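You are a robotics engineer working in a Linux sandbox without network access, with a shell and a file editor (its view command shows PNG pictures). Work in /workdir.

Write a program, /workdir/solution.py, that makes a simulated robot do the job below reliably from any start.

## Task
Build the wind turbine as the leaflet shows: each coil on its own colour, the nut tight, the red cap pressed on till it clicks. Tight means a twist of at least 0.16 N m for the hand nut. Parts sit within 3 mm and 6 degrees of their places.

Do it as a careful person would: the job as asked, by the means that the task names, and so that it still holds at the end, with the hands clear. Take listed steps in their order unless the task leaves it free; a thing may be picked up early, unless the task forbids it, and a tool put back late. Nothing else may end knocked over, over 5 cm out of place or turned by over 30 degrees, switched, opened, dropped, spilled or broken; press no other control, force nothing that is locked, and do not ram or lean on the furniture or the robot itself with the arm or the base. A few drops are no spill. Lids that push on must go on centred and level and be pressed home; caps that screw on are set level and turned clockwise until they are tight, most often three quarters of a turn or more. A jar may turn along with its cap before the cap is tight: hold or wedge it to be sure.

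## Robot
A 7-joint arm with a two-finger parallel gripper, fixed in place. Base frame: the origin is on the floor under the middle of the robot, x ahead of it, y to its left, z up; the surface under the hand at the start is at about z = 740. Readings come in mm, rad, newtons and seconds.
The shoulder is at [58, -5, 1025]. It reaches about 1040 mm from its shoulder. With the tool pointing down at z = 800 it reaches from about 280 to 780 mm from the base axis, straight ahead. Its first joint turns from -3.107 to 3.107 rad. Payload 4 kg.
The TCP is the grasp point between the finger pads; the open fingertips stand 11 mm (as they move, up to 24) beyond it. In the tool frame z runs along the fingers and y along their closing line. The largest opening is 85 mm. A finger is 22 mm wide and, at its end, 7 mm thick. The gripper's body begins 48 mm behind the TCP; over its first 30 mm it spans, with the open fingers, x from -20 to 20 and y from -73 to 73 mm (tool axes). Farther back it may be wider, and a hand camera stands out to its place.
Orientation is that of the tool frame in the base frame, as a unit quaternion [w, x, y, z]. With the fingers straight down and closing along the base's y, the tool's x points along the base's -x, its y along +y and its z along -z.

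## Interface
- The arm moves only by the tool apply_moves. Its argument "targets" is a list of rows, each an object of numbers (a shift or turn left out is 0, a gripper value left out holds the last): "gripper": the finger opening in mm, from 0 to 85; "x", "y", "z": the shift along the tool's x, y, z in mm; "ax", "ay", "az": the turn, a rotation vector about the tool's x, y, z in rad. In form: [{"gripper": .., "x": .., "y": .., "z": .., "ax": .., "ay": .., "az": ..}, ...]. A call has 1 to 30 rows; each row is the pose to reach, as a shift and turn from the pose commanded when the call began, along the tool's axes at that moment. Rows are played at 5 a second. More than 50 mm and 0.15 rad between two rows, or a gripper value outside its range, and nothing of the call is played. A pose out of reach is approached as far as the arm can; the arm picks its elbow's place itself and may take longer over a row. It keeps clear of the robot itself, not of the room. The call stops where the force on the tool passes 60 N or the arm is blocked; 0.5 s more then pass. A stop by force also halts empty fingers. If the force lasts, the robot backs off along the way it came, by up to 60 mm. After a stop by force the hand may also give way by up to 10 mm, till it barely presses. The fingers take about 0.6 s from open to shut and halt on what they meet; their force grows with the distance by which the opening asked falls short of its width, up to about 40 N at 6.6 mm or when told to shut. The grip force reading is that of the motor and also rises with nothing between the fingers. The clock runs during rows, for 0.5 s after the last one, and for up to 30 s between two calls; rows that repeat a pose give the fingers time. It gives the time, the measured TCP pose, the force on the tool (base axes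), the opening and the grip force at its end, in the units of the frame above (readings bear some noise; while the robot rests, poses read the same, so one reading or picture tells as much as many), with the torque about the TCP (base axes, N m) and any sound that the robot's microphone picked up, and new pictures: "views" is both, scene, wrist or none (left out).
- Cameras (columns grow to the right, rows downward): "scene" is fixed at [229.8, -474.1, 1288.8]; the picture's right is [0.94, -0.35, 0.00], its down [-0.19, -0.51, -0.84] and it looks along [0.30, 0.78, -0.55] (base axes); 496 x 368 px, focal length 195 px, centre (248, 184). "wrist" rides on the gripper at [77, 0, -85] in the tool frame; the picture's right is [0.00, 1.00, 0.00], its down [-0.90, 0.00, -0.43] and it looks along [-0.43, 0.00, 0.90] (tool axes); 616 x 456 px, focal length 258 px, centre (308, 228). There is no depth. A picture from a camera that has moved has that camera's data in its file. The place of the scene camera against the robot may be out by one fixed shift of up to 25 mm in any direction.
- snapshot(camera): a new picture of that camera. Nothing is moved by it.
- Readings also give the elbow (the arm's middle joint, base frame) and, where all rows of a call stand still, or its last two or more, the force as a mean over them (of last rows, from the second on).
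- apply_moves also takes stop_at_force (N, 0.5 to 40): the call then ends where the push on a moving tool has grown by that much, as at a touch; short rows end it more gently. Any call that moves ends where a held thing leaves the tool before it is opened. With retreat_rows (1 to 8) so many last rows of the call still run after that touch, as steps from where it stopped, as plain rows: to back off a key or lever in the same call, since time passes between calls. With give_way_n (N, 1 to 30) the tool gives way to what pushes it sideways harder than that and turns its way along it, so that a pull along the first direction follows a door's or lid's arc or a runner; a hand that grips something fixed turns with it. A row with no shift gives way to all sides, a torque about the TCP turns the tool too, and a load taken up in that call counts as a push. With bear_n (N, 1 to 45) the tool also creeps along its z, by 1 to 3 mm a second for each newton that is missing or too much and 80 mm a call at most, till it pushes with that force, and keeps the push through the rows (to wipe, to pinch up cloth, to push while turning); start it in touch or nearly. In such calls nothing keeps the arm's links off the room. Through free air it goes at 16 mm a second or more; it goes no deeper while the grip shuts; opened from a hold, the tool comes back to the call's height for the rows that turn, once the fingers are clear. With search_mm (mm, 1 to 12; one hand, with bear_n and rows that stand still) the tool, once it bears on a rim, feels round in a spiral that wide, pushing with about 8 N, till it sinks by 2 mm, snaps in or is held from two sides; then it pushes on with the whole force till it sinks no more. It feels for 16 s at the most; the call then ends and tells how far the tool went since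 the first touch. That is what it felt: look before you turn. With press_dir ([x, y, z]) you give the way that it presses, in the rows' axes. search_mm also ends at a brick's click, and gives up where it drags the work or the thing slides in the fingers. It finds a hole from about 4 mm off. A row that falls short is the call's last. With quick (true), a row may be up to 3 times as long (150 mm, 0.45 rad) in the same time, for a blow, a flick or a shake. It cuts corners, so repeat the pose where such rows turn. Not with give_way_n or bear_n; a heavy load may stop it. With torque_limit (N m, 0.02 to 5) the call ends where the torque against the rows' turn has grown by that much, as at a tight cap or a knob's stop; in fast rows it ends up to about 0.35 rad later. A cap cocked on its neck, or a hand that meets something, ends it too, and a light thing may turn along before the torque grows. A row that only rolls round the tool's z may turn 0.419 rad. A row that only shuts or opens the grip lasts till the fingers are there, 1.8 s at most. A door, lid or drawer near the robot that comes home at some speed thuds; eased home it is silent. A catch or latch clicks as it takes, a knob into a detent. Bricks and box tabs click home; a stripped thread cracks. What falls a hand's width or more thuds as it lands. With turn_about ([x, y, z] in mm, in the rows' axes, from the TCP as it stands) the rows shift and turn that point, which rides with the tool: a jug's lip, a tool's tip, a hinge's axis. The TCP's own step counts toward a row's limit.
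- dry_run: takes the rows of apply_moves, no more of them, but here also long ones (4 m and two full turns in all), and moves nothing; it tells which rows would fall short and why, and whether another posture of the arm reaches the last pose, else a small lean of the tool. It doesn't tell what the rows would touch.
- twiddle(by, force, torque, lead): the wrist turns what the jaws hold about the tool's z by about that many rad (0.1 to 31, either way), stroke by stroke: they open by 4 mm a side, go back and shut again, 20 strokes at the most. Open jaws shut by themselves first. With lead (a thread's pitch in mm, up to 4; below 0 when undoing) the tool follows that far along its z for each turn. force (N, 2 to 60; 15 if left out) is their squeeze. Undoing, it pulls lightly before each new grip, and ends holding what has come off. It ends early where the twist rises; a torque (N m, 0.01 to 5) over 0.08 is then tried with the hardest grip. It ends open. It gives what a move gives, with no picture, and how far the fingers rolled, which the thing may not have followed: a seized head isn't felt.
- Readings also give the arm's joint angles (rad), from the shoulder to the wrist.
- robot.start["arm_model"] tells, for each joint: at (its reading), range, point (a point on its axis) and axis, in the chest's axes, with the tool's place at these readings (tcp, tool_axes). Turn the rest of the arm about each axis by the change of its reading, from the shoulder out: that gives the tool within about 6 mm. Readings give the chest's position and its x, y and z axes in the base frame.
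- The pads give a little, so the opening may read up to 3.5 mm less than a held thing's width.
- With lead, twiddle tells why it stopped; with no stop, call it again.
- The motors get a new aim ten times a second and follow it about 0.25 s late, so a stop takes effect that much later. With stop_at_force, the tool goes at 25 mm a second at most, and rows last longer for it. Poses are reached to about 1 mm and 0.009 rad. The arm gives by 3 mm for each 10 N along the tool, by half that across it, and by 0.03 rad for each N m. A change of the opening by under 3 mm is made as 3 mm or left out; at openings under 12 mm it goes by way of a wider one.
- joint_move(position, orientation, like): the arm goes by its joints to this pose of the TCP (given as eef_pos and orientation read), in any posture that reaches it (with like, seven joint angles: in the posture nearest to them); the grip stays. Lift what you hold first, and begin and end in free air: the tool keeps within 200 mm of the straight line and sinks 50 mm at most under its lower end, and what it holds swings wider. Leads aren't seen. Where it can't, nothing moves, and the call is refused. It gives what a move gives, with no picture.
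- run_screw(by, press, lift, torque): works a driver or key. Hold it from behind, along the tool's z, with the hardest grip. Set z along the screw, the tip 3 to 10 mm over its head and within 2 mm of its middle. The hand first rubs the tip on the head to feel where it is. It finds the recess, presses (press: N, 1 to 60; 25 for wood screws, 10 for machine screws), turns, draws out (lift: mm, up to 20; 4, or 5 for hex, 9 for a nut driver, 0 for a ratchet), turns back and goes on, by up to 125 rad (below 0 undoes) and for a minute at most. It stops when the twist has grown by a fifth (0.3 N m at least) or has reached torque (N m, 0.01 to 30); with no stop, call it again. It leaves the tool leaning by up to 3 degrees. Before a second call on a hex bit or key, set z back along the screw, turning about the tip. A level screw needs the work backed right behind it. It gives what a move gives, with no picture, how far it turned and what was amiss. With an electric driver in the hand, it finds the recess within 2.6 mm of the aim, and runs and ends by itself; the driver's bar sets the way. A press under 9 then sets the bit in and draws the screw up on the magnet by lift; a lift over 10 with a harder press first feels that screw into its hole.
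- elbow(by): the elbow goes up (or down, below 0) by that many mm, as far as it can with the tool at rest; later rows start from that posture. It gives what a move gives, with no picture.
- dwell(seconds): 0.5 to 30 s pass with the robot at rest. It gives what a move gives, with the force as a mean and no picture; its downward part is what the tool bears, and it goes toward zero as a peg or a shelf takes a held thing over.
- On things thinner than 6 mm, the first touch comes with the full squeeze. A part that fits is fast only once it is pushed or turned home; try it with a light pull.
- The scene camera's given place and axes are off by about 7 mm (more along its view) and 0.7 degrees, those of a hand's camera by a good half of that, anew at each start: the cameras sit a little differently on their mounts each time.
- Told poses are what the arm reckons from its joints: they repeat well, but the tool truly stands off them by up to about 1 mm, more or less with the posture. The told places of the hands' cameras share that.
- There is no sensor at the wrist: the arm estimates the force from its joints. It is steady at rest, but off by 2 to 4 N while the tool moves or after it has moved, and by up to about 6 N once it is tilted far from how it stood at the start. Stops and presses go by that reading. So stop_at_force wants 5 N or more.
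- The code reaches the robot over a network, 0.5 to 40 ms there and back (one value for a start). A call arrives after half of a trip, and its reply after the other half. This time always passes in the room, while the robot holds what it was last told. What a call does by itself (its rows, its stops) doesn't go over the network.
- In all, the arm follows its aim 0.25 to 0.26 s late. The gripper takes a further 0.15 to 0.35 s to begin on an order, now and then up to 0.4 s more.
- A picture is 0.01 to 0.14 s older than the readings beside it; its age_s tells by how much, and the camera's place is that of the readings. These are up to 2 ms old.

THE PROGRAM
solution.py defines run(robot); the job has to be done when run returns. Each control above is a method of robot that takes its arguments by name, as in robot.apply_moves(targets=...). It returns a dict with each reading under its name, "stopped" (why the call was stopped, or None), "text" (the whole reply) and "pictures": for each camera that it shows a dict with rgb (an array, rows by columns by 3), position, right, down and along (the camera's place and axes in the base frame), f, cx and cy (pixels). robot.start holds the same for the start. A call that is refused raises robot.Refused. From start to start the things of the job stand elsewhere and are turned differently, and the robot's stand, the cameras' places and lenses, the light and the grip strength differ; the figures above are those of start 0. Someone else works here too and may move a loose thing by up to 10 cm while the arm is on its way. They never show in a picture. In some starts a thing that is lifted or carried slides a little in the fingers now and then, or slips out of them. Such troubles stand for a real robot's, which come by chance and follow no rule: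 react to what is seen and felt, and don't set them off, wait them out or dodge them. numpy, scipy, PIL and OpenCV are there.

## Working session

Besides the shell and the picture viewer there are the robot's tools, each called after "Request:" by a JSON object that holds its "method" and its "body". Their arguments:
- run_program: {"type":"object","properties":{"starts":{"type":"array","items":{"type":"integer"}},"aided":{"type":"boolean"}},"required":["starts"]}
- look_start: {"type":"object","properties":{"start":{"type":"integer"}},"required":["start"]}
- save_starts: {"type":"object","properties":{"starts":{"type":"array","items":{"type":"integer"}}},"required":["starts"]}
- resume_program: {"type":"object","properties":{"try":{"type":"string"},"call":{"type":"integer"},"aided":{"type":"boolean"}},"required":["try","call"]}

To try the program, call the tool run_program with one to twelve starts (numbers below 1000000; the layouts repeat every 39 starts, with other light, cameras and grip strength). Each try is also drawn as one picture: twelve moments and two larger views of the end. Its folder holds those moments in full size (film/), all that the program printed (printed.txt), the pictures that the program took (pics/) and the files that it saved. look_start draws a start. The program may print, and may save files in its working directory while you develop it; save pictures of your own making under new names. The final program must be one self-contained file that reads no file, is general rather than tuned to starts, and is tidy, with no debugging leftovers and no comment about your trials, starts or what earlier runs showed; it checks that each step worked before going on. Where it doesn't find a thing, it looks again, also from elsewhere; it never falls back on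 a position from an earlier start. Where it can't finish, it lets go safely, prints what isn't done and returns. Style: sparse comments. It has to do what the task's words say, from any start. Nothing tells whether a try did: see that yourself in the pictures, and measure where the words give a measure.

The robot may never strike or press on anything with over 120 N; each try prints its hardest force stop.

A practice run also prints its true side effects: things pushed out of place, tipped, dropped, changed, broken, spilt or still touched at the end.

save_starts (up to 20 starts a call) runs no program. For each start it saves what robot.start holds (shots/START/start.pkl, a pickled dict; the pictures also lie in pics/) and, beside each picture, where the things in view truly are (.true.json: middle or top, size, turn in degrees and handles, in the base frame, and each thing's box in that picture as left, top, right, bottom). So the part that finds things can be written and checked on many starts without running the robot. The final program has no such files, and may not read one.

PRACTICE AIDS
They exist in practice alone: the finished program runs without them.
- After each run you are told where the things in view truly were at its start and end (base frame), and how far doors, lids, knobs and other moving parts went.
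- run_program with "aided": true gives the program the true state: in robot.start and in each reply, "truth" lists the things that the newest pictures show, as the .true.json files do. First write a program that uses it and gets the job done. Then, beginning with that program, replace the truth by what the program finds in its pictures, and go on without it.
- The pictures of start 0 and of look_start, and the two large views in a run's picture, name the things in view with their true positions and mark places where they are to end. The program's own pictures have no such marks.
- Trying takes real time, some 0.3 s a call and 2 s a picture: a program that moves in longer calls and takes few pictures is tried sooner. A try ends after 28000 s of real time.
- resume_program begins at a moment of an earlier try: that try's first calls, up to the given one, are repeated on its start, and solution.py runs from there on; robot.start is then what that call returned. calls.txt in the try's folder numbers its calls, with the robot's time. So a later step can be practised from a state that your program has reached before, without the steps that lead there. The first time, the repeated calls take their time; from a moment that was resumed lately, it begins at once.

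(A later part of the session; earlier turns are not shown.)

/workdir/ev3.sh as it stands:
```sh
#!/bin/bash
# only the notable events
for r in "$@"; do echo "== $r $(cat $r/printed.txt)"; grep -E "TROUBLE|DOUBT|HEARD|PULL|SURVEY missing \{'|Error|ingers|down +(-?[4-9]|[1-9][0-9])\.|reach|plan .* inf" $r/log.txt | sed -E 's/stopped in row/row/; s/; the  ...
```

Request:
{"method": "run_program", "body": {"starts": [1042,1043,1044,1045,1047,1048,1049,1050,1051,1052], "aided": true}}

```text
start 1042: the program ran to its end; ended at 1321 s after 638 calls; force stops 0; side effects: none; picture: runs/051_start1042/film.png
truly, at the start (base frame, mm): turbine base middle [597.0, 0.0, 864.0], turned -90.0 degrees; red coil middle [400.0, 333.0, 748.0], turned 118.0 degrees; yellow coil middle [382.0, 7.0, 748.0], turned 145.0 degrees; blue coil middle [452.0, -3.0, 748.0], turned -20.0 degrees; red coil middle [361.0, 84.0, 748.0], turned -85.0 degrees; yellow coil middle [447.0, 64.0, 748.0], turned -161.0 degrees; blue coil middle [405.0, 245.0, 748.0], turned -36.0 degrees; ball bearing middle [448.0, -72.0, 746.0], turned 54.0 degrees; magnet disc middle [594.0, 232.0, 753.0], turned -80.0 degrees; wind scoop middle [374.0, -90.0, 775.0], turned 67.0 degrees; wind scoop middle [434.0, -244.0, 775.0], turned 46.0 degrees; wind scoop middle [383.0, -428.0, 775.0], turned -54.0 degrees; wind scoop middle [461.0, -149.0, 775.0], turned -86.0 degrees; wind scoop middle [591.0, -436.0, 775.0], turned -135.0 degrees; wind scoop middle [496.0, -408.0, 775.0], turned 119.0 degrees; pegged disc middle [610.0, -210.0, 751.0], turned -50.0 degrees
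truly, at the end (base frame, mm): turbine base middle [595.0, -1.0, 864.0], turned -91.0 degrees; magnet disc middle [588.0, -1.0, 793.0], turned -101.0 degrees; wind scoop middle [586.0, 49.0, 889.0], turned 79.0 degrees; wind scoop middle [548.0, -32.0, 887.0], turned -152.0 degrees; wind scoop middle [544.0, 22.0, 822.0], turned 139.0 degrees; pegged disc middle [588.0, -1.0, 860.0], turned 139.0 degrees; cover disc middle [588.0, -1.0, 928.0], turned -101.0 degrees; ball bearing middle [588.0, -1.0, 946.0], turned 124.0 degrees; hand nut middle [588.0, -1.0, 971.0], turned -76.0 degrees; rain cap middle [589.0, -1.0, 989.0], turned -83.0 degrees
The turbine is built.

start 1043: the program ran to its end; ended at 854 s after 429 calls; force stops 0; side effects: none; picture: runs/051_start1043/film.png
truly, at the start (base frame, mm): turbine base middle [605.0, 81.0, 864.0], turned -95.0 degrees; red coil middle [387.0, 392.0, 748.0], turned -46.0 degrees; yellow coil middle [364.0, 200.0, 748.0], turned -11.0 degrees; blue coil middle [500.0, 263.0, 748.0], turned -45.0 degrees; red coil middle [385.0, 64.0, 748.0], turned -39.0 degrees; yellow coil middle [452.0, 115.0, 748.0], turned -85.0 degrees; blue coil middle [464.0, 344.0, 748.0], turned -72.0 degrees; ball bearing middle [393.0, 142.0, 746.0], turned -61.0 degrees; magnet disc middle [657.0, 279.0, 753.0], turned 87.0 degrees; wind scoop middle [372.0, -76.0, 775.0], turned -103.0 degrees; wind scoop middle [385.0, -167.0, 775.0], turned -119.0 degrees; wind scoop middle [425.0, -365.0, 775.0], turned 167.0 degrees; wind scoop middle [451.0, -65.0, 775.0], turned -66.0 degrees; wind scoop middle [496.0, -238.0, 775.0], turned -97.0 degrees; wind scoop middle [526.0, -355.0, 775.0], turned -69.0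 degrees; pegged disc middle [657.0, -166.0, 751.0], turned -45.0 degrees
truly, at the end (base frame, mm): turbine base middle [606.0, 81.0, 864.0], turned -95.0 degrees; magnet disc middle [599.0, 82.0, 793.0], turned 28.0 degrees; wind scoop middle [561.0, 49.0, 888.0], turned -152.0 degrees; wind scoop middle [647.0, 65.0, 888.0], turned -33.0 degrees; wind scoop middle [608.0, 32.0, 823.0], turned -92.0 degrees; pegged disc middle [599.0, 82.0, 859.0], turned 148.0 degrees; cover disc middle [599.0, 82.0, 924.0], turned 148.0 degrees; hand nut middle [599.0, 81.0, 968.0], turned -112.0 degrees; rain cap middle [599.0, 81.0, 988.0], turned -81.0 degrees
The turbine is built.

start 1044: the program ran to its end; ended at 836 s after 416 calls; force stops 0; side effects: none; picture: runs/051_start1044/film.png
truly, at the start (base frame, mm): turbine base middle [593.0, 102.0, 864.0], turned -91.0 degrees; red coil middle [386.0, 332.0, 748.0], turned -58.0 degrees; yellow coil middle [440.0, 437.0, 748.0], turned -93.0 degrees; blue coil middle [435.0, 182.0, 748.0], turned -147.0 degrees; red coil middle [403.0, 501.0, 748.0], turned -74.0 degrees; yellow coil middle [361.0, 141.0, 748.0], turned -93.0 degrees; blue coil middle [446.0, 254.0, 748.0], turned 169.0 degrees; ball bearing middle [464.0, 331.0, 746.0], turned 30.0 degrees; magnet disc middle [616.0, 336.0, 753.0], turned -74.0 degrees; wind scoop middle [380.0, -12.0, 775.0], turned -105.0 degrees; wind scoop middle [394.0, -100.0, 775.0], turned -88.0 degrees; wind scoop middle [370.0, -178.0, 775.0], turned 7.0 degrees; wind scoop middle [464.0, -43.0, 775.0], turned -97.0 degrees; wind scoop middle [480.0, -204.0, 775.0], turned -86.0 degrees; wind scoop middle [686.0, -312.0, 775.0], turned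 -16.0 degrees; pegged disc middle [642.0, -154.0, 751.0], turned -60.0 degrees
truly, at the end (base frame, mm): turbine base middle [593.0, 102.0, 864.0], turned -91.0 degrees; magnet disc middle [586.0, 103.0, 793.0], turned -91.0 degrees; wind scoop middle [549.0, 70.0, 888.0], turned -151.0 degrees; wind scoop middle [539.0, 119.0, 823.0], turned 149.0 degrees; wind scoop middle [596.0, 53.0, 823.0], turned -91.0 degrees; pegged disc middle [586.0, 103.0, 859.0], turned 149.0 degrees; cover disc middle [587.0, 103.0, 924.0], turned 149.0 degrees; hand nut middle [586.0, 102.0, 968.0], turned -12.0 degrees; rain cap middle [586.0, 102.0, 988.0], turned -177.0 degrees
The turbine is built.

start 1045: the program ran to its end; ended at 917 s after 446 calls; force stops 0; side effects: none; picture: runs/051_start1045/film.png
truly, at the start (base frame, mm): turbine base middle [618.0, 68.0, 864.0], turned -92.0 degrees; red coil middle [388.0, 397.0, 748.0], turned -133.0 degrees; yellow coil middle [442.0, 150.0, 748.0], turned 166.0 degrees; blue coil middle [370.0, 331.0, 748.0], turned -145.0 degrees; red coil middle [379.0, 244.0, 748.0], turned 67.0 degrees; yellow coil middle [388.0, 52.0, 748.0], turned -85.0 degrees; blue coil middle [369.0, 124.0, 748.0], turned -92.0 degrees; ball bearing middle [437.0, -120.0, 746.0], turned -87.0 degrees; magnet disc middle [613.0, 311.0, 753.0], turned -5.0 degrees; wind scoop middle [407.0, -22.0, 775.0], turned -21.0 degrees; wind scoop middle [362.0, -145.0, 775.0], turned 41.0 degrees; wind scoop middle [347.0, -272.0, 775.0], turned 33.0 degrees; wind scoop middle [643.0, -382.0, 775.0], turned -101.0 degrees; wind scoop middle [447.0, -247.0, 775.0], turned -90.0 degrees; wind scoop middle [478.0, -379.0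, 775.0], turned 144.0 degrees; pegged disc middle [610.0, -160.0, 751.0], turned -50.0 degrees
truly, at the end (base frame, mm): turbine base middle [618.0, 68.0, 864.0], turned -92.0 degrees; ball bearing middle [610.0, 68.0, 942.0], turned -151.0 degrees; magnet disc middle [611.0, 68.0, 793.0], turned 148.0 degrees; wind scoop middle [601.0, 118.0, 888.0], turned 88.0 degrees; wind scoop middle [572.0, 35.0, 888.0], turned -152.0 degrees; wind scoop middle [563.0, 84.0, 823.0], turned 149.0 degrees; pegged disc middle [610.0, 68.0, 859.0], turned 148.0 degrees; cover disc middle [611.0, 68.0, 924.0], turned 149.0 degrees; hand nut middle [611.0, 68.0, 968.0], turned -5.0 degrees; rain cap middle [611.0, 68.0, 988.0], turned -22.0 degrees
The turbine is built.

start 1047: the program ran to its end; ended at 924 s after 444 calls; force stops 0; side effects: none; picture: runs/051_start1047/film.png
truly, at the start (base frame, mm): turbine base middle [697.0, 100.0, 864.0], turned -90.0 degrees; red coil middle [519.0, 266.0, 748.0], turned 83.0 degrees; yellow coil middle [495.0, 192.0, 748.0], turned -90.0 degrees; blue coil middle [542.0, 94.0, 748.0], turned -81.0 degrees; red coil middle [448.0, 70.0, 748.0], turned -154.0 degrees; yellow coil middle [559.0, 201.0, 748.0], turned 93.0 degrees; blue coil middle [547.0, 396.0, 748.0], turned 158.0 degrees; ball bearing middle [558.0, 21.0, 746.0], turned 172.0 degrees; magnet disc middle [710.0, 317.0, 753.0], turned -76.0 degrees; wind scoop middle [483.0, -30.0, 775.0], turned 128.0 degrees; wind scoop middle [469.0, -165.0, 775.0], turned -48.0 degrees; wind scoop middle [504.0, -254.0, 775.0], turned 3.0 degrees; wind scoop middle [561.0, -49.0, 775.0], turned -86.0 degrees; wind scoop middle [545.0,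 -145.0, 775.0], turned -93.0 degrees; wind scoop middle [636.0, -355.0, 775.0], turned 124.0 degrees; pegged disc middle [715.0, -114.0, 751.0], turned -44.0 degrees
truly, at the end (base frame, mm): turbine base middle [697.0, 100.0, 864.0], turned -90.0 degrees; magnet disc middle [690.0, 99.0, 793.0], turned -90.0 degrees; wind scoop middle [679.0, 149.0, 888.0], turned 89.0 degrees; wind scoop middle [727.0, 134.0, 823.0], turned 30.0 degrees; wind scoop middle [653.0, 66.0, 888.0], turned -151.0 degrees; wind scoop middle [642.0, 114.0, 823.0], turned 150.0 degrees; pegged disc middle [690.0, 100.0, 859.0], turned -90.0 degrees; cover disc middle [691.0, 100.0, 924.0], turned -91.0 degrees; ball bearing middle [690.0, 100.0, 942.0], turned 147.0 degrees; hand nut middle [690.0, 100.0, 968.0], turned -62.0 degrees; rain cap middle [690.0, 100.0, 988.0], turned -122.0 degrees
The turbine is built.

start 1048: the program ran to its end; ended at 1003 s after 492 calls; force stops 0; side effects: none; picture: runs/051_start1048/film.png
truly, at the start (base frame, mm): turbine base middle [692.0, 97.0, 864.0], turned -92.0 degrees; red coil middle [473.0, 414.0, 748.0], turned 54.0 degrees; yellow coil middle [428.0, 270.0, 748.0], turned 146.0 degrees; blue coil middle [445.0, 163.0, 748.0], turned -92.0 degrees; red coil middle [408.0, 343.0, 748.0], turned -129.0 degrees; yellow coil middle [428.0, 54.0, 748.0], turned -87.0 degrees; blue coil middle [392.0, 108.0, 748.0], turned -176.0 degrees; ball bearing middle [494.0, 217.0, 746.0], turned -103.0 degrees; magnet disc middle [668.0, 309.0, 753.0], turned -73.0 degrees; wind scoop middle [417.0, -20.0, 775.0], turned -94.0 degrees; wind scoop middle [412.0, -173.0, 775.0], turned 29.0 degrees; wind scoop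 middle [518.0, -139.0, 775.0], turned -37.0 degrees; wind scoop middle [490.0, -43.0, 775.0], turned -70.0 degrees; wind scoop middle [504.0, -340.0, 775.0], turned -70.0 degrees; wind scoop middle [804.0, -346.0, 775.0], turned 147.0 degrees; pegged disc middle [699.0, -136.0, 751.0], turned 5.0 degrees
truly, at the end (base frame, mm): turbine base middle [693.0, 97.0, 864.0], turned -92.0 degrees; magnet disc middle [686.0, 97.0, 793.0], turned -92.0 degrees; wind scoop middle [648.0, 65.0, 888.0], turned -152.0 degrees; wind scoop middle [696.0, 48.0, 823.0], turned -92.0 degrees; wind scoop middle [639.0, 114.0, 823.0], turned 148.0 degrees; pegged disc middle [686.0, 98.0, 859.0], turned 27.0 degrees; cover disc middle [686.0, 97.0, 924.0], turned 28.0 degrees
The turbine is built.

start 1049: the program ran to its end; ended at 1189 s after 565 calls; force stops 0; side effects: none; picture: runs/051_start1049/film.png
truly, at the start (base frame, mm): turbine base middle [630.0, 190.0, 864.0], turned -85.0 degrees; red coil middle [415.0, 475.0, 748.0], turned -154.0 degrees; yellow coil middle [372.0, 398.0, 748.0], turned -95.0 degrees; blue coil middle [402.0, 225.0, 748.0], turned 167.0 degrees; red coil middle [457.0, 293.0, 748.0], turned 147.0 degrees; yellow coil middle [387.0, 165.0, 748.0], turned 174.0 degrees; blue coil middle [446.0, 392.0, 748.0], turned 127.0 degrees; ball bearing middle [492.0, 162.0, 746.0], turned -99.0 degrees; magnet disc middle [626.0, 457.0, 753.0], turned -90.0 degrees; wind scoop middle [349.0, 74.0, 775.0], turned -79.0 degrees; wind scoop middle [382.0, -23.0, 775.0], turned 73.0 degrees; wind scoop middle [435.0, -134.0, 775.0], turned 70.0 degrees; wind scoop middle [465.0, 21.0, 775.0], turned -114.0 degrees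; wind scoop middle [786.0, -128.0, 775.0], turned -117.0 degrees; wind scoop middle [387.0, -218.0, 775.0], turned -163.0 degrees; pegged disc middle [615.0, -41.0, 751.0], turned 164.0 degrees
truly, at the end (base frame, mm): turbine base middle [630.0, 190.0, 864.0], turned -85.0 degrees; magnet disc middle [624.0, 189.0, 793.0], turned -85.0 degrees; wind scoop middle [590.0, 152.0, 888.0], turned -146.0 degrees; wind scoop middle [575.0, 200.0, 823.0], turned 155.0 degrees; wind scoop middle [639.0, 142.0, 823.0], turned -86.0 degrees; wind scoop middle [673.0, 178.0, 888.0], turned -26.0 degrees; pegged disc middle [624.0, 189.0, 859.0], turned 154.0 degrees; cover disc middle [624.0, 189.0, 924.0], turned 35.0 degrees; hand nut middle [623.0, 189.0, 968.0], turned 135.0 degrees; rain cap middle [623.0, 189.0, 988.0], turned -103.0 degrees
The turbine is built.

start 1050: the program ran to its end; ended at 945 s after 463 calls; force stops 0; side effects: none; picture: runs/051_start1050/film.png
truly, at the start (base frame, mm): turbine base middle [597.0, 100.0, 864.0], turned -90.0 degrees; red coil middle [407.0, 124.0, 748.0], turned 52.0 degrees; yellow coil middle [344.0, 206.0, 748.0], turned 0.0 degrees; blue coil middle [446.0, 189.0, 748.0], turned -73.0 degrees; red coil middle [383.0, 265.0, 748.0], turned -102.0 degrees; yellow coil middle [378.0, 59.0, 748.0], turned 5.0 degrees; blue coil middle [424.0, 383.0, 748.0], turned 158.0 degrees; ball bearing middle [370.0, 331.0, 746.0], turned 0.0 degrees; magnet disc middle [609.0, 317.0, 753.0], turned -72.0 degrees; wind scoop middle [407.0, -11.0, 775.0], turned -83.0 degrees; wind scoop middle [374.0, -127.0, 775.0], turned -145.0 degrees; wind scoop middle [381.0, -323.0, 775.0], turned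 85.0 degrees; wind scoop middle [453.0, -276.0, 775.0], turned 2.0 degrees; wind scoop middle [464.0, -130.0, 775.0], turned -89.0 degrees; wind scoop middle [675.0, -347.0, 775.0], turned 164.0 degrees; pegged disc middle [610.0, -110.0, 751.0], turned -50.0 degrees
truly, at the end (base frame, mm): turbine base middle [597.0, 100.0, 864.0], turned -90.0 degrees; ball bearing middle [590.0, 100.0, 942.0], turned -74.0 degrees; magnet disc middle [590.0, 99.0, 793.0], turned -90.0 degrees; wind scoop middle [553.0, 66.0, 888.0], turned -151.0 degrees; wind scoop middle [542.0, 114.0, 823.0], turned 149.0 degrees; wind scoop middle [580.0, 148.0, 888.0], turned 90.0 degrees; pegged disc middle [590.0, 100.0, 859.0], turned 149.0 degrees; cover disc middle [591.0, 100.0, 924.0], turned 149.0 degrees; hand nut middle [590.0, 100.0, 968.0], turned -70.0 degrees; rain cap middle [590.0, 100.0, 988.0], turned 108.0 degrees
The turbine is built.

start 1051: the program ran to its end; ended at 993 s after 467 calls; force stops 0; side effects: none; picture: runs/051_start1051/film.png
truly, at the start (base frame, mm): turbine base middle [674.0, 122.0, 864.0], turned -89.0 degrees; red coil middle [426.0, 488.0, 748.0], turned 72.0 degrees; yellow coil middle [471.0, 194.0, 748.0], turned -87.0 degrees; blue coil middle [529.0, 117.0, 748.0], turned -144.0 degrees; red coil middle [540.0, 486.0, 748.0], turned -177.0 degrees; yellow coil middle [468.0, 94.0, 748.0], turned -92.0 degrees; blue coil middle [497.0, 336.0, 748.0], turned 115.0 degrees; ball bearing middle [501.0, 414.0, 746.0], turned -124.0 degrees; magnet disc middle [669.0, 413.0, 753.0], turned 84.0 degrees; wind scoop middle [431.0, 19.0, 775.0], turned -131.0 degrees; wind scoop middle [419.0, -89.0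, 775.0], turned -89.0 degrees; wind scoop middle [602.0, -304.0, 775.0], turned 60.0 degrees; wind scoop middle [522.0, 13.0, 775.0], turned -108.0 degrees; wind scoop middle [520.0, -78.0, 775.0], turned -107.0 degrees; wind scoop middle [443.0, -202.0, 775.0], turned -11.0 degrees; pegged disc middle [675.0, -79.0, 751.0], turned -90.0 degrees
truly, at the end (base frame, mm): turbine base middle [674.0, 122.0, 864.0], turned -89.0 degrees; ball bearing middle [667.0, 122.0, 942.0], turned 165.0 degrees; magnet disc middle [667.0, 122.0, 793.0], turned -90.0 degrees; wind scoop middle [631.0, 88.0, 888.0], turned -149.0 degrees; wind scoop middle [715.0, 108.0, 888.0], turned -29.0 degrees; wind scoop middle [619.0, 137.0, 823.0], turned 151.0 degrees; wind scoop middle [679.0, 73.0, 823.0], turned -90.0 degrees; pegged disc middle [667.0, 122.0, 859.0], turned -90.0 degrees; cover disc middle [667.0, 122.0, 924.0], turned 30.0 degrees; hand nut middle [667.0, 122.0, 968.0], turned 22.0 degrees; rain cap middle [667.0, 122.0, 988.0], turned 72.0 degrees
The turbine is built.

start 1052: the program ran to its end; ended at 1402 s after 603 calls; force stops 0; side effects: none; picture: runs/051_start1052/film.png
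truly, at the start (base frame, mm): turbine base middle [578.0, 96.0, 864.0], turned -90.0 degrees; red coil middle [410.0, 60.0, 748.0], turned 49.0 degrees; yellow coil middle [412.0, 138.0, 748.0], turned -71.0 degrees; blue coil middle [282.0, 168.0, 748.0], turned 53.0 degrees; red coil middle [328.0, 245.0, 748.0], turned 130.0 degrees; yellow coil middle [321.0, 57.0, 748.0], turned 170.0 degrees; blue coil middle [379.0, 398.0, 748.0], turned -22.0 degrees; ball bearing middle [346.0, 123.0, 746.0], turned 136.0 degrees; magnet disc middle [590.0, 347.0, 753.0], turned -85.0 degrees; wind scoop middle [303.0, -17.0, 775.0], turned -109.0 degrees; wind scoop middle [335.0, -162.0, 775.0], turned 126.0 degrees; wind scoop middle [508.0, -186.0, 775.0], turned -85.0 degrees; wind scoop middle [512.0, -86.0, 775.0], turned -137.0 degrees; wind scoop middle [408.0, -114.0, 775.0], turned -84.0 degrees; wind scoop middle [646.0, -85.0, 775.0], turned 45.0 degrees; pegged disc middle [722.0, -307.0, 751.0], turned -21.0 degrees
truly, at the end (base frame, mm): turbine base middle [578.0, 96.0, 864.0], turned -90.0 degrees; ball bearing middle [572.0, 97.0, 942.0], turned -173.0 degrees; magnet disc middle [571.0, 97.0, 793.0], turned -89.0 degrees; wind scoop middle [559.0, 145.0, 888.0], turned 91.0 degrees; wind scoop middle [536.0, 62.0, 888.0], turned -149.0 degrees; wind scoop middle [583.0, 48.0, 823.0], turned -89.0 degrees; wind scoop middle [523.0, 111.0, 823.0], turned 152.0 degrees; wind scoop middle [620.0, 83.0, 888.0], turned -29.0 degrees; pegged disc middle [572.0, 97.0, 859.0], turned 31.0 degrees; cover disc middle [572.0, 97.0, 924.0], turned -89.0 degrees; brass collar middle [572.0, 97.0, 954.0], turned -66.0 degrees; hand nut middle [571.0, 96.0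, 968.0], turned -127.0 degrees; rain cap middle [316.0, -327.0, 750.0], turned 72.0 degrees; leaflet middle [848.0, 64.0, 873.0], turned -97.0 degrees
Not done: stopped, since there is no free way for the arm; the hand is not parked, since there is no free way for the arm; not built in: 1 x cap
```

```bash
cd /workdir; ./ev3.sh runs/051_start1042 runs/051_start1052 | cut -c1-900; grep -E "placed|  down|track (peg|cov|mag)|bear |SLID" runs/051_start1042/log.txt | sed -E 's/ [0-9]+s [0-9]+r\]/]/' | awk -F'[][]' '$2>300' | cut -c1-125
```

```text
== runs/051_start1042 The turbine is built.
[95] !row 3: the held thing left the tool [210]    down 56.84 [337]    down 13.87 [361]    down 8.99 [369]    down 7.48 [377]    down 7.47 [385]    down 10.02 [393]    down 7.72 [396] !the cover disc did not go down  [464]    down 8.52 [504]    down 49.53 [516] !the bearing is not in its place  [536] SURVEY missing {'bearing': 1} [552] plan nut 0 inf None [580]    down 23.67 [588]    down 5.24 [601] ingers rolled: 0.716 tight [616]    down 5.63 [632] HEARD snap 
== runs/051_start1052 Not done: stopped, since there is no free way for the arm; the hand is not parked, since there is no free way for the arm; not built in: 1 x cap
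[142] !row 1: the held thing left the tool [233] HEARD thud [234] !row 1: the held thing left the tool [340] !the scoop did not come up  [366] SURVEY missing {'scoop': 1} [454] HEARD thud [454] !row 9: the held thing left the tool [552]    down 26.18 [560]    down 7.64 [580] ingers rolled: 3.997 [583] ingers rolled: 3.997 [586] ingers rolled: 3.997 [589] ingers rolled: 3.997 [592] ingers rolled: 3.997 [595] ingers rolled: 3.997 [598] ingers rolled: 1.169 tight [602] !there is no free way for the arm  [603] !there is no free way for the arm  [603] !there is no free way for the arm  [603] !there is no free way for the arm  [603] !there is no free way for the arm  [603] !there is no free way for the arm  [603] !there is no free way for the arm  [603] !there is no free way for the arm  [603] !there is no free way for the arm  [603] !there is no free way for the arm  [603] !there is no free w
[303]    track pegged disc [0.49, -0.71, 0.24, 0.0, 0.0, -0.06] 0.81 63
[305]    down -0.63 [-1.  -0.2  2.2] [-0.09, 0.44, -0.68, -0.15, -0.03, 0.07]
[309]    placed scoop [-0.22, 0.28, -0.24, 0.0, 0.0, 0.08] 0.93 35
[319]    track pegged disc [-0.53, 1.03, 0.03, 0.0, 0.0, -0.3] 0.84 64
[321]    down -0.26 [-0.5 -0.7  2.2] [0.43, -0.02, -0.19, 0.23, 0.15, -0.19]
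[325]    placed scoop [0.32, 0.34, -0.24, 0.0, 0.0, 0.04] 0.86 34
[335]    track pegged disc [0.12, -0.35, 0.22, 0.0, 0.0, -0.0] 0.79 42
[337]    down 13.87 [-0.2  0.5  2. ] [-0.22, -0.0, 13.86, -0.03, 0.08, 0.33]
[340]    track pegged disc [0.15, -1.11, 0.08, 0.0, 0.0, -0.0] 0.7 53
[340]    hold [0.03, -0.07, 14.03, 0.0, -0.0, -0.0] 0.6 74 6.1 SLID
[342]    down 0.28 [0.7 3.  3.2] [-0.23, 0.26, 0.15, 0.33, 0.02, 0.08]
[346]    placed scoop [-0.62, 1.5, -0.1, 0.0, 0.0, 1.59] 0.81 60
[348]    track pegged disc [-0.49, 0.59, -0.01, 0.0, 0.0, -0.0] 0.77 39
[359]    track pegged disc [0.03, 0.32, 0.05, 0.0, 0.0, 0.0] 0.77 9
[361]    down 8.99 [-1.3 -0.9  2.4] [0.65, 0.87, 8.98, 0.22, -0.36, 0.07]
[364]    track pegged disc [0.13, 0.45, -0.01, 0.0, 0.0, -0.0] 0.92 15
[367]    bear 8 {'search_mm': 3.5} [583.76   6.41 957.77] [ 2.1 -4.6  9.4] .0001, 1.0]]
[369]    down 7.48 [-0.9  0.1  4. ] [-0.45, 0.44, 7.22, 0.15, -1.31, -0.14]
[372]    track pegged disc [-0.37, 0.04, 0.03, 0.0, 0.0, -0.0] 0.94 16
[375]    bear 8 {'search_mm': 3.5} [583.85   5.84 957.52] [-7.8  1.2 11.3] 1.0]]
[377]    down 7.47 [-3.1  0.2  2.5] [-0.06, 0.16, 7.47, 0.07, -0.09, -1.26]
[378]    hold [-0.43, 0.44, -0.11, -1.56, -0.95, 0.68] 0.81 130 25.2 SLID
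[380]    track pegged disc [-0.82, -0.01, 0.01, 0.0, 0.0, 0.0] 0.9 16
[383]    bear 8 {'search_mm': 3.5} [583.     5.66 960.09] [ 1.6 -1.2  0.7] 1.0]] | stopped in row 6: it sank and bears again,
[385]    down 10.02 [ 0.2 -1.6  2.3] [-1.32, -0.0, 9.36, -0.4, -1.97, -0.51]
[388]    track pegged disc [-1.34, 0.09, 0.07, 0.0, 0.0, -0.0] 0.99 15
[388]    hold [0.31, -0.39, -0.37, 0.83, 1.69, -0.55] 0.83 130 25.2 SLID
[391]    bear 8 {'search_mm': 3.5} [583.09   6.62 957.57] [-0.7 -8.8 10. ] .0002, 1.0]]
[393]    down 7.72 [ 0.2 -0.7  2.3] [-1.21, 0.17, 7.58, 0.61, -1.07, 0.78]
[400]    down 0.19 [-0.4 -0.2  3.3] [-0.12, 0.14, 0.23, -0.11, 0.53, 0.13]
[404]    placed cover disc [-0.7, 0.12, -0.01, 0.0, 0.0, 0.33] 0.98 150
[435]    track pegged disc [-1.24, -0.37, 0.45, 0.0, 0.0, 0.0] 0.71 276
[437]    track pegged disc [0.29, -0.38, -0.03, 0.0, 0.0, -7.64] 0.97 118
[452]    track pegged disc [-0.37, 0.71, -0.35, 0.0, 0.0, -0.14] 0.99 36
[462]    track pegged disc [0.03, 0.13, -0.04, 0.0, 0.0, -0.0] 0.76 9
[464]    down 8.52 [-0.7  0.1 -0.9] [0.52, 0.29, 8.52, -0.14, 0.14, 0.07]
[467]    track pegged disc [0.43, 0.49, -0.06, 0.0, 0.0, 0.0] 0.93 17
[470]    bear 8 {'search_mm': 3.5} [584.77   7.59 953.51] [-3.7 -0.7  0.9] 1.0]] | stopped in row 6: it sank and bears again,
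[472]    down 3.95 [-5.9 -1.7  8.2] [1.61, 0.8, 2.8, -2.25, 2.62, -0.11]
[475]    track pegged disc [1.44, 0.82, -0.11, 0.0, 0.0, 0.31] 0.84 19
[478]    bear 8 {'search_mm': 3.5} [583.63   7.51 952.31] [ 2.1 -6.9  7.9] 1.0]]
[480]    down 2.87 [ 1.7 -7.   9.5] [0.77, 0.82, 2.2, -1.8, 1.46, 3.09]
[481]    hold [-0.39, -0.34, -1.35, 0.52, 1.16, -0.63] 0.79 130 25.2 SLID
[483]    track pegged disc [0.04, 0.5, -0.2, 0.0, 0.0, 0.0] 0.81 18
[486]    bear 8 {'search_mm': 3.5} [582.72   7.2  952.16] [-8.6 -4.9  8.3] .0001, 1.0]]
[488]    down 3.87 [-9.2 -4.9 11.8] [0.33, 0.46, 3.54, -1.33, 0.8, -0.41]
[492]    placed cover disc [0.13, -0.75, -0.84, 0.0, 0.0, 0.38] 0.44 95
[502]    track cover disc [-0.7, -0.7, 0.2, 0.0, 0.0, 1.06] 0.43 76
[502]    track cover disc [-3.81, -7.22, 1.22, 0.0, 0.0, 3.36] 0.47 118
[504]    down 49.53 [-0.1 -1.5  2.9] [-0.01, -0.31, 49.49, -0.22, -0.28, -0.16]
[507]    track cover disc [0.35, 0.33, 0.34, 0.0, 0.0, 0.55] 0.62 80
[510]    bear 8 {'search_mm': 3.5} [585.67   6.92 968.98] [-0.6 -0.7  3.2] topped in row 6: it sank and bears again, or is he
[512]    down 2.74 [-2.1 -0.3  6.6] [3.78, 5.75, 2.76, 0.11, 0.01, 0.21]
[516]    placed bearing [-0.49, -0.23, 0.01, 0.0, 0.0, 0.0] 0.2 44
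[516]    track cover disc [-0.19, 1.31, 0.3, 0.0, 0.0, 2.04] 0.43 109
[534]    track cover disc [1.05, 3.84, 1.82, 0.0, 0.0, 0.03] 0.51 226
[536]    track cover disc [0.33, 0.97, -0.41, 0.0, 0.0, -2.26] 0.86 117
[536]    placed bearing [2.11, 1.11, -0.24, 0.0, 0.0, 0.0] 0.95 83
[546]    track cover disc [-0.18, 0.23, 0.19, 0.0, 0.0, 0.0] 0.73 74
[548]    down 1.82 [4.1 1.4 5.8] [1.67, 0.53, 1.82, 0.25, 0.0, 0.17]
[552]    placed bush [2.19, 0.93, 0.03, 0.0, 0.0, 0.0] 0.57 41
[564]    down 0.34 [-0.1 -0.9  3.7] [-0.02, 0.11, 0.32, -0.23, -0.19, -0.24]
[568]    placed nut [0.51, 0.29, -0.17, 0.0, 0.0, 0.0] 0.92 74
[578]    track cover disc [0.93, 1.02, -0.1, 0.0, 0.0, 0.22] 0.86 76
[580]    down 23.67 [-1.1 -0.1  1.7] [-0.08, 0.36, 23.67, -0.08, 0.1, -0.14]
[583]    track cover disc [0.1, -0.29, 0.03, 0.0, 0.0, -0.35] 0.87 71
[586]    bear 8 {'search_mm': 3.5} [588.71   0.84 994.78] [0.  0.8 1.3] topped in row 6: it sank and bears again, or is held 
[588]    down 5.24 [-0.3  1.1  1.9] [1.81, 1.37, 5.24, -0.22, -0.22, 0.37]
[604]    placed nut [0.49, 0.23, -0.31, 0.0, 0.0, 0.0] 0.81 52
[614]    track cover disc [-0.73, 0.4, 0.09, 0.0, 0.0, 0.17] 0.72 87
[616]    down 5.63 [0.4 1.3 3.3] [1.11, -0.27, 5.63, 0.1, -0.29, -0.06]
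[619]    track cover disc [0.14, 0.13, 0.06, 0.0, 0.0, 0.0] 0.86 73
[622]    bear 8 {'search_mm': 3.5} [ 587.62   -0.24 1004.56] [-0.2  0.4  2.4] topped in row 6: it sank and bears again, or is
[624]    down -0.45 [-0.3  0.7  0.7] [1.54, -0.54, -0.45, -0.18, -0.52, -0.07]
[626]    bear 18 {} [ 588.27   -0.27 1004.28] [-2.7 -0.5 17.9] 1.0]]
[632]    bear 45 {} [ 587.27   -0.37 1022.08] [-9.7 -0.6 44.7] 1.0]] | heard: snap
[637]    placed cap [2.53, 0.53, -0.16, 0.0, 0.0, 0.0] 0.59 58
```

```bash
cd /workdir && ls && cat build.sh && wc -l src/*.py && ls runs | tail -15
```

```text
base0.py
base1.py
build.sh
check_events.py
check_final.py
ends.py
ev.sh
ev2.sh
ev3.sh
exp_drop.py
exp_rescue.py
lg.sh
lib.py
m0.npy
meas.py
meas2.py
pics
runs
seqs.pkl
shots
sol_final_v6a.py
sol_final_v7d.py
sol_v3_dev.py
solution.py
src
src_v1
src_v2
src_v4a
src_v4b
src_v4c
src_v5a
src_v5b
src_v6a
src_v7a
src_v7b
src_v7c
src_v7d
src_v8a
src_v8b
src_v8c
start0
states
t0.py
t1.py
t10.py
t11.py
t12.py
t13.py
t14.py
t15.py
t16.py
t17.py
t18.py
t19.py
t2.py
t20.py
t21.py
t22.py
t23.py
t24.py
t25.py
t26.py
t27.py
t28.py
t29.py
t3.py
t30.py
t31.py
t32.py
t33.py
t34.py
t35.py
t36.py
t37.py
t38.py
t39.py
t4.py
t40.py
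t41.py
t42.py
t43.py
t44.py
t45.py
t46.py
t47.py
t5.py
t6.py
t7.py
t8.py
t9.py
v
#!/bin/bash
cd /workdir
F="src/a_geom.py src/b_parts.py src/c_vision.py src/c2_survey.py src/c3_stray.py src/d_arm.py src/e_plan.py src/f_scout.py src/g_build.py"
python3 - "$1" $F <<'P'
import sys
s="\n\n\n".join(open(f).read().strip("\n") for f in sys.argv[2:])+"\n"
if sys.argv[1]=="final": s="".join(l for l in s.splitlines(True) if not l.rstrip().endswith("#dbg"))
else: s+=open("src/z_debug.py").read()
open("solution.py","w").write(s)
compile(s,"solution.py","exec")
print(len(s.splitlines()),"lines")
P
   167 src/a_geom.py
   233 src/b_parts.py
   196 src/c2_survey.py
    76 src/c3_stray.py
   239 src/c_vision.py
   105 src/d_arm.py
   479 src/e_plan.py
   238 src/f_scout.py
   295 src/g_build.py
   105 src/z_debug.py
  2133 total
050_start1036
050_start1037
050_start1038
050_start1039
050_start1041
051_start1042
051_start1043
051_start1044
051_start1045
051_start1047
051_start1048
051_start1049
051_start1050
051_start1051
051_start1052
```

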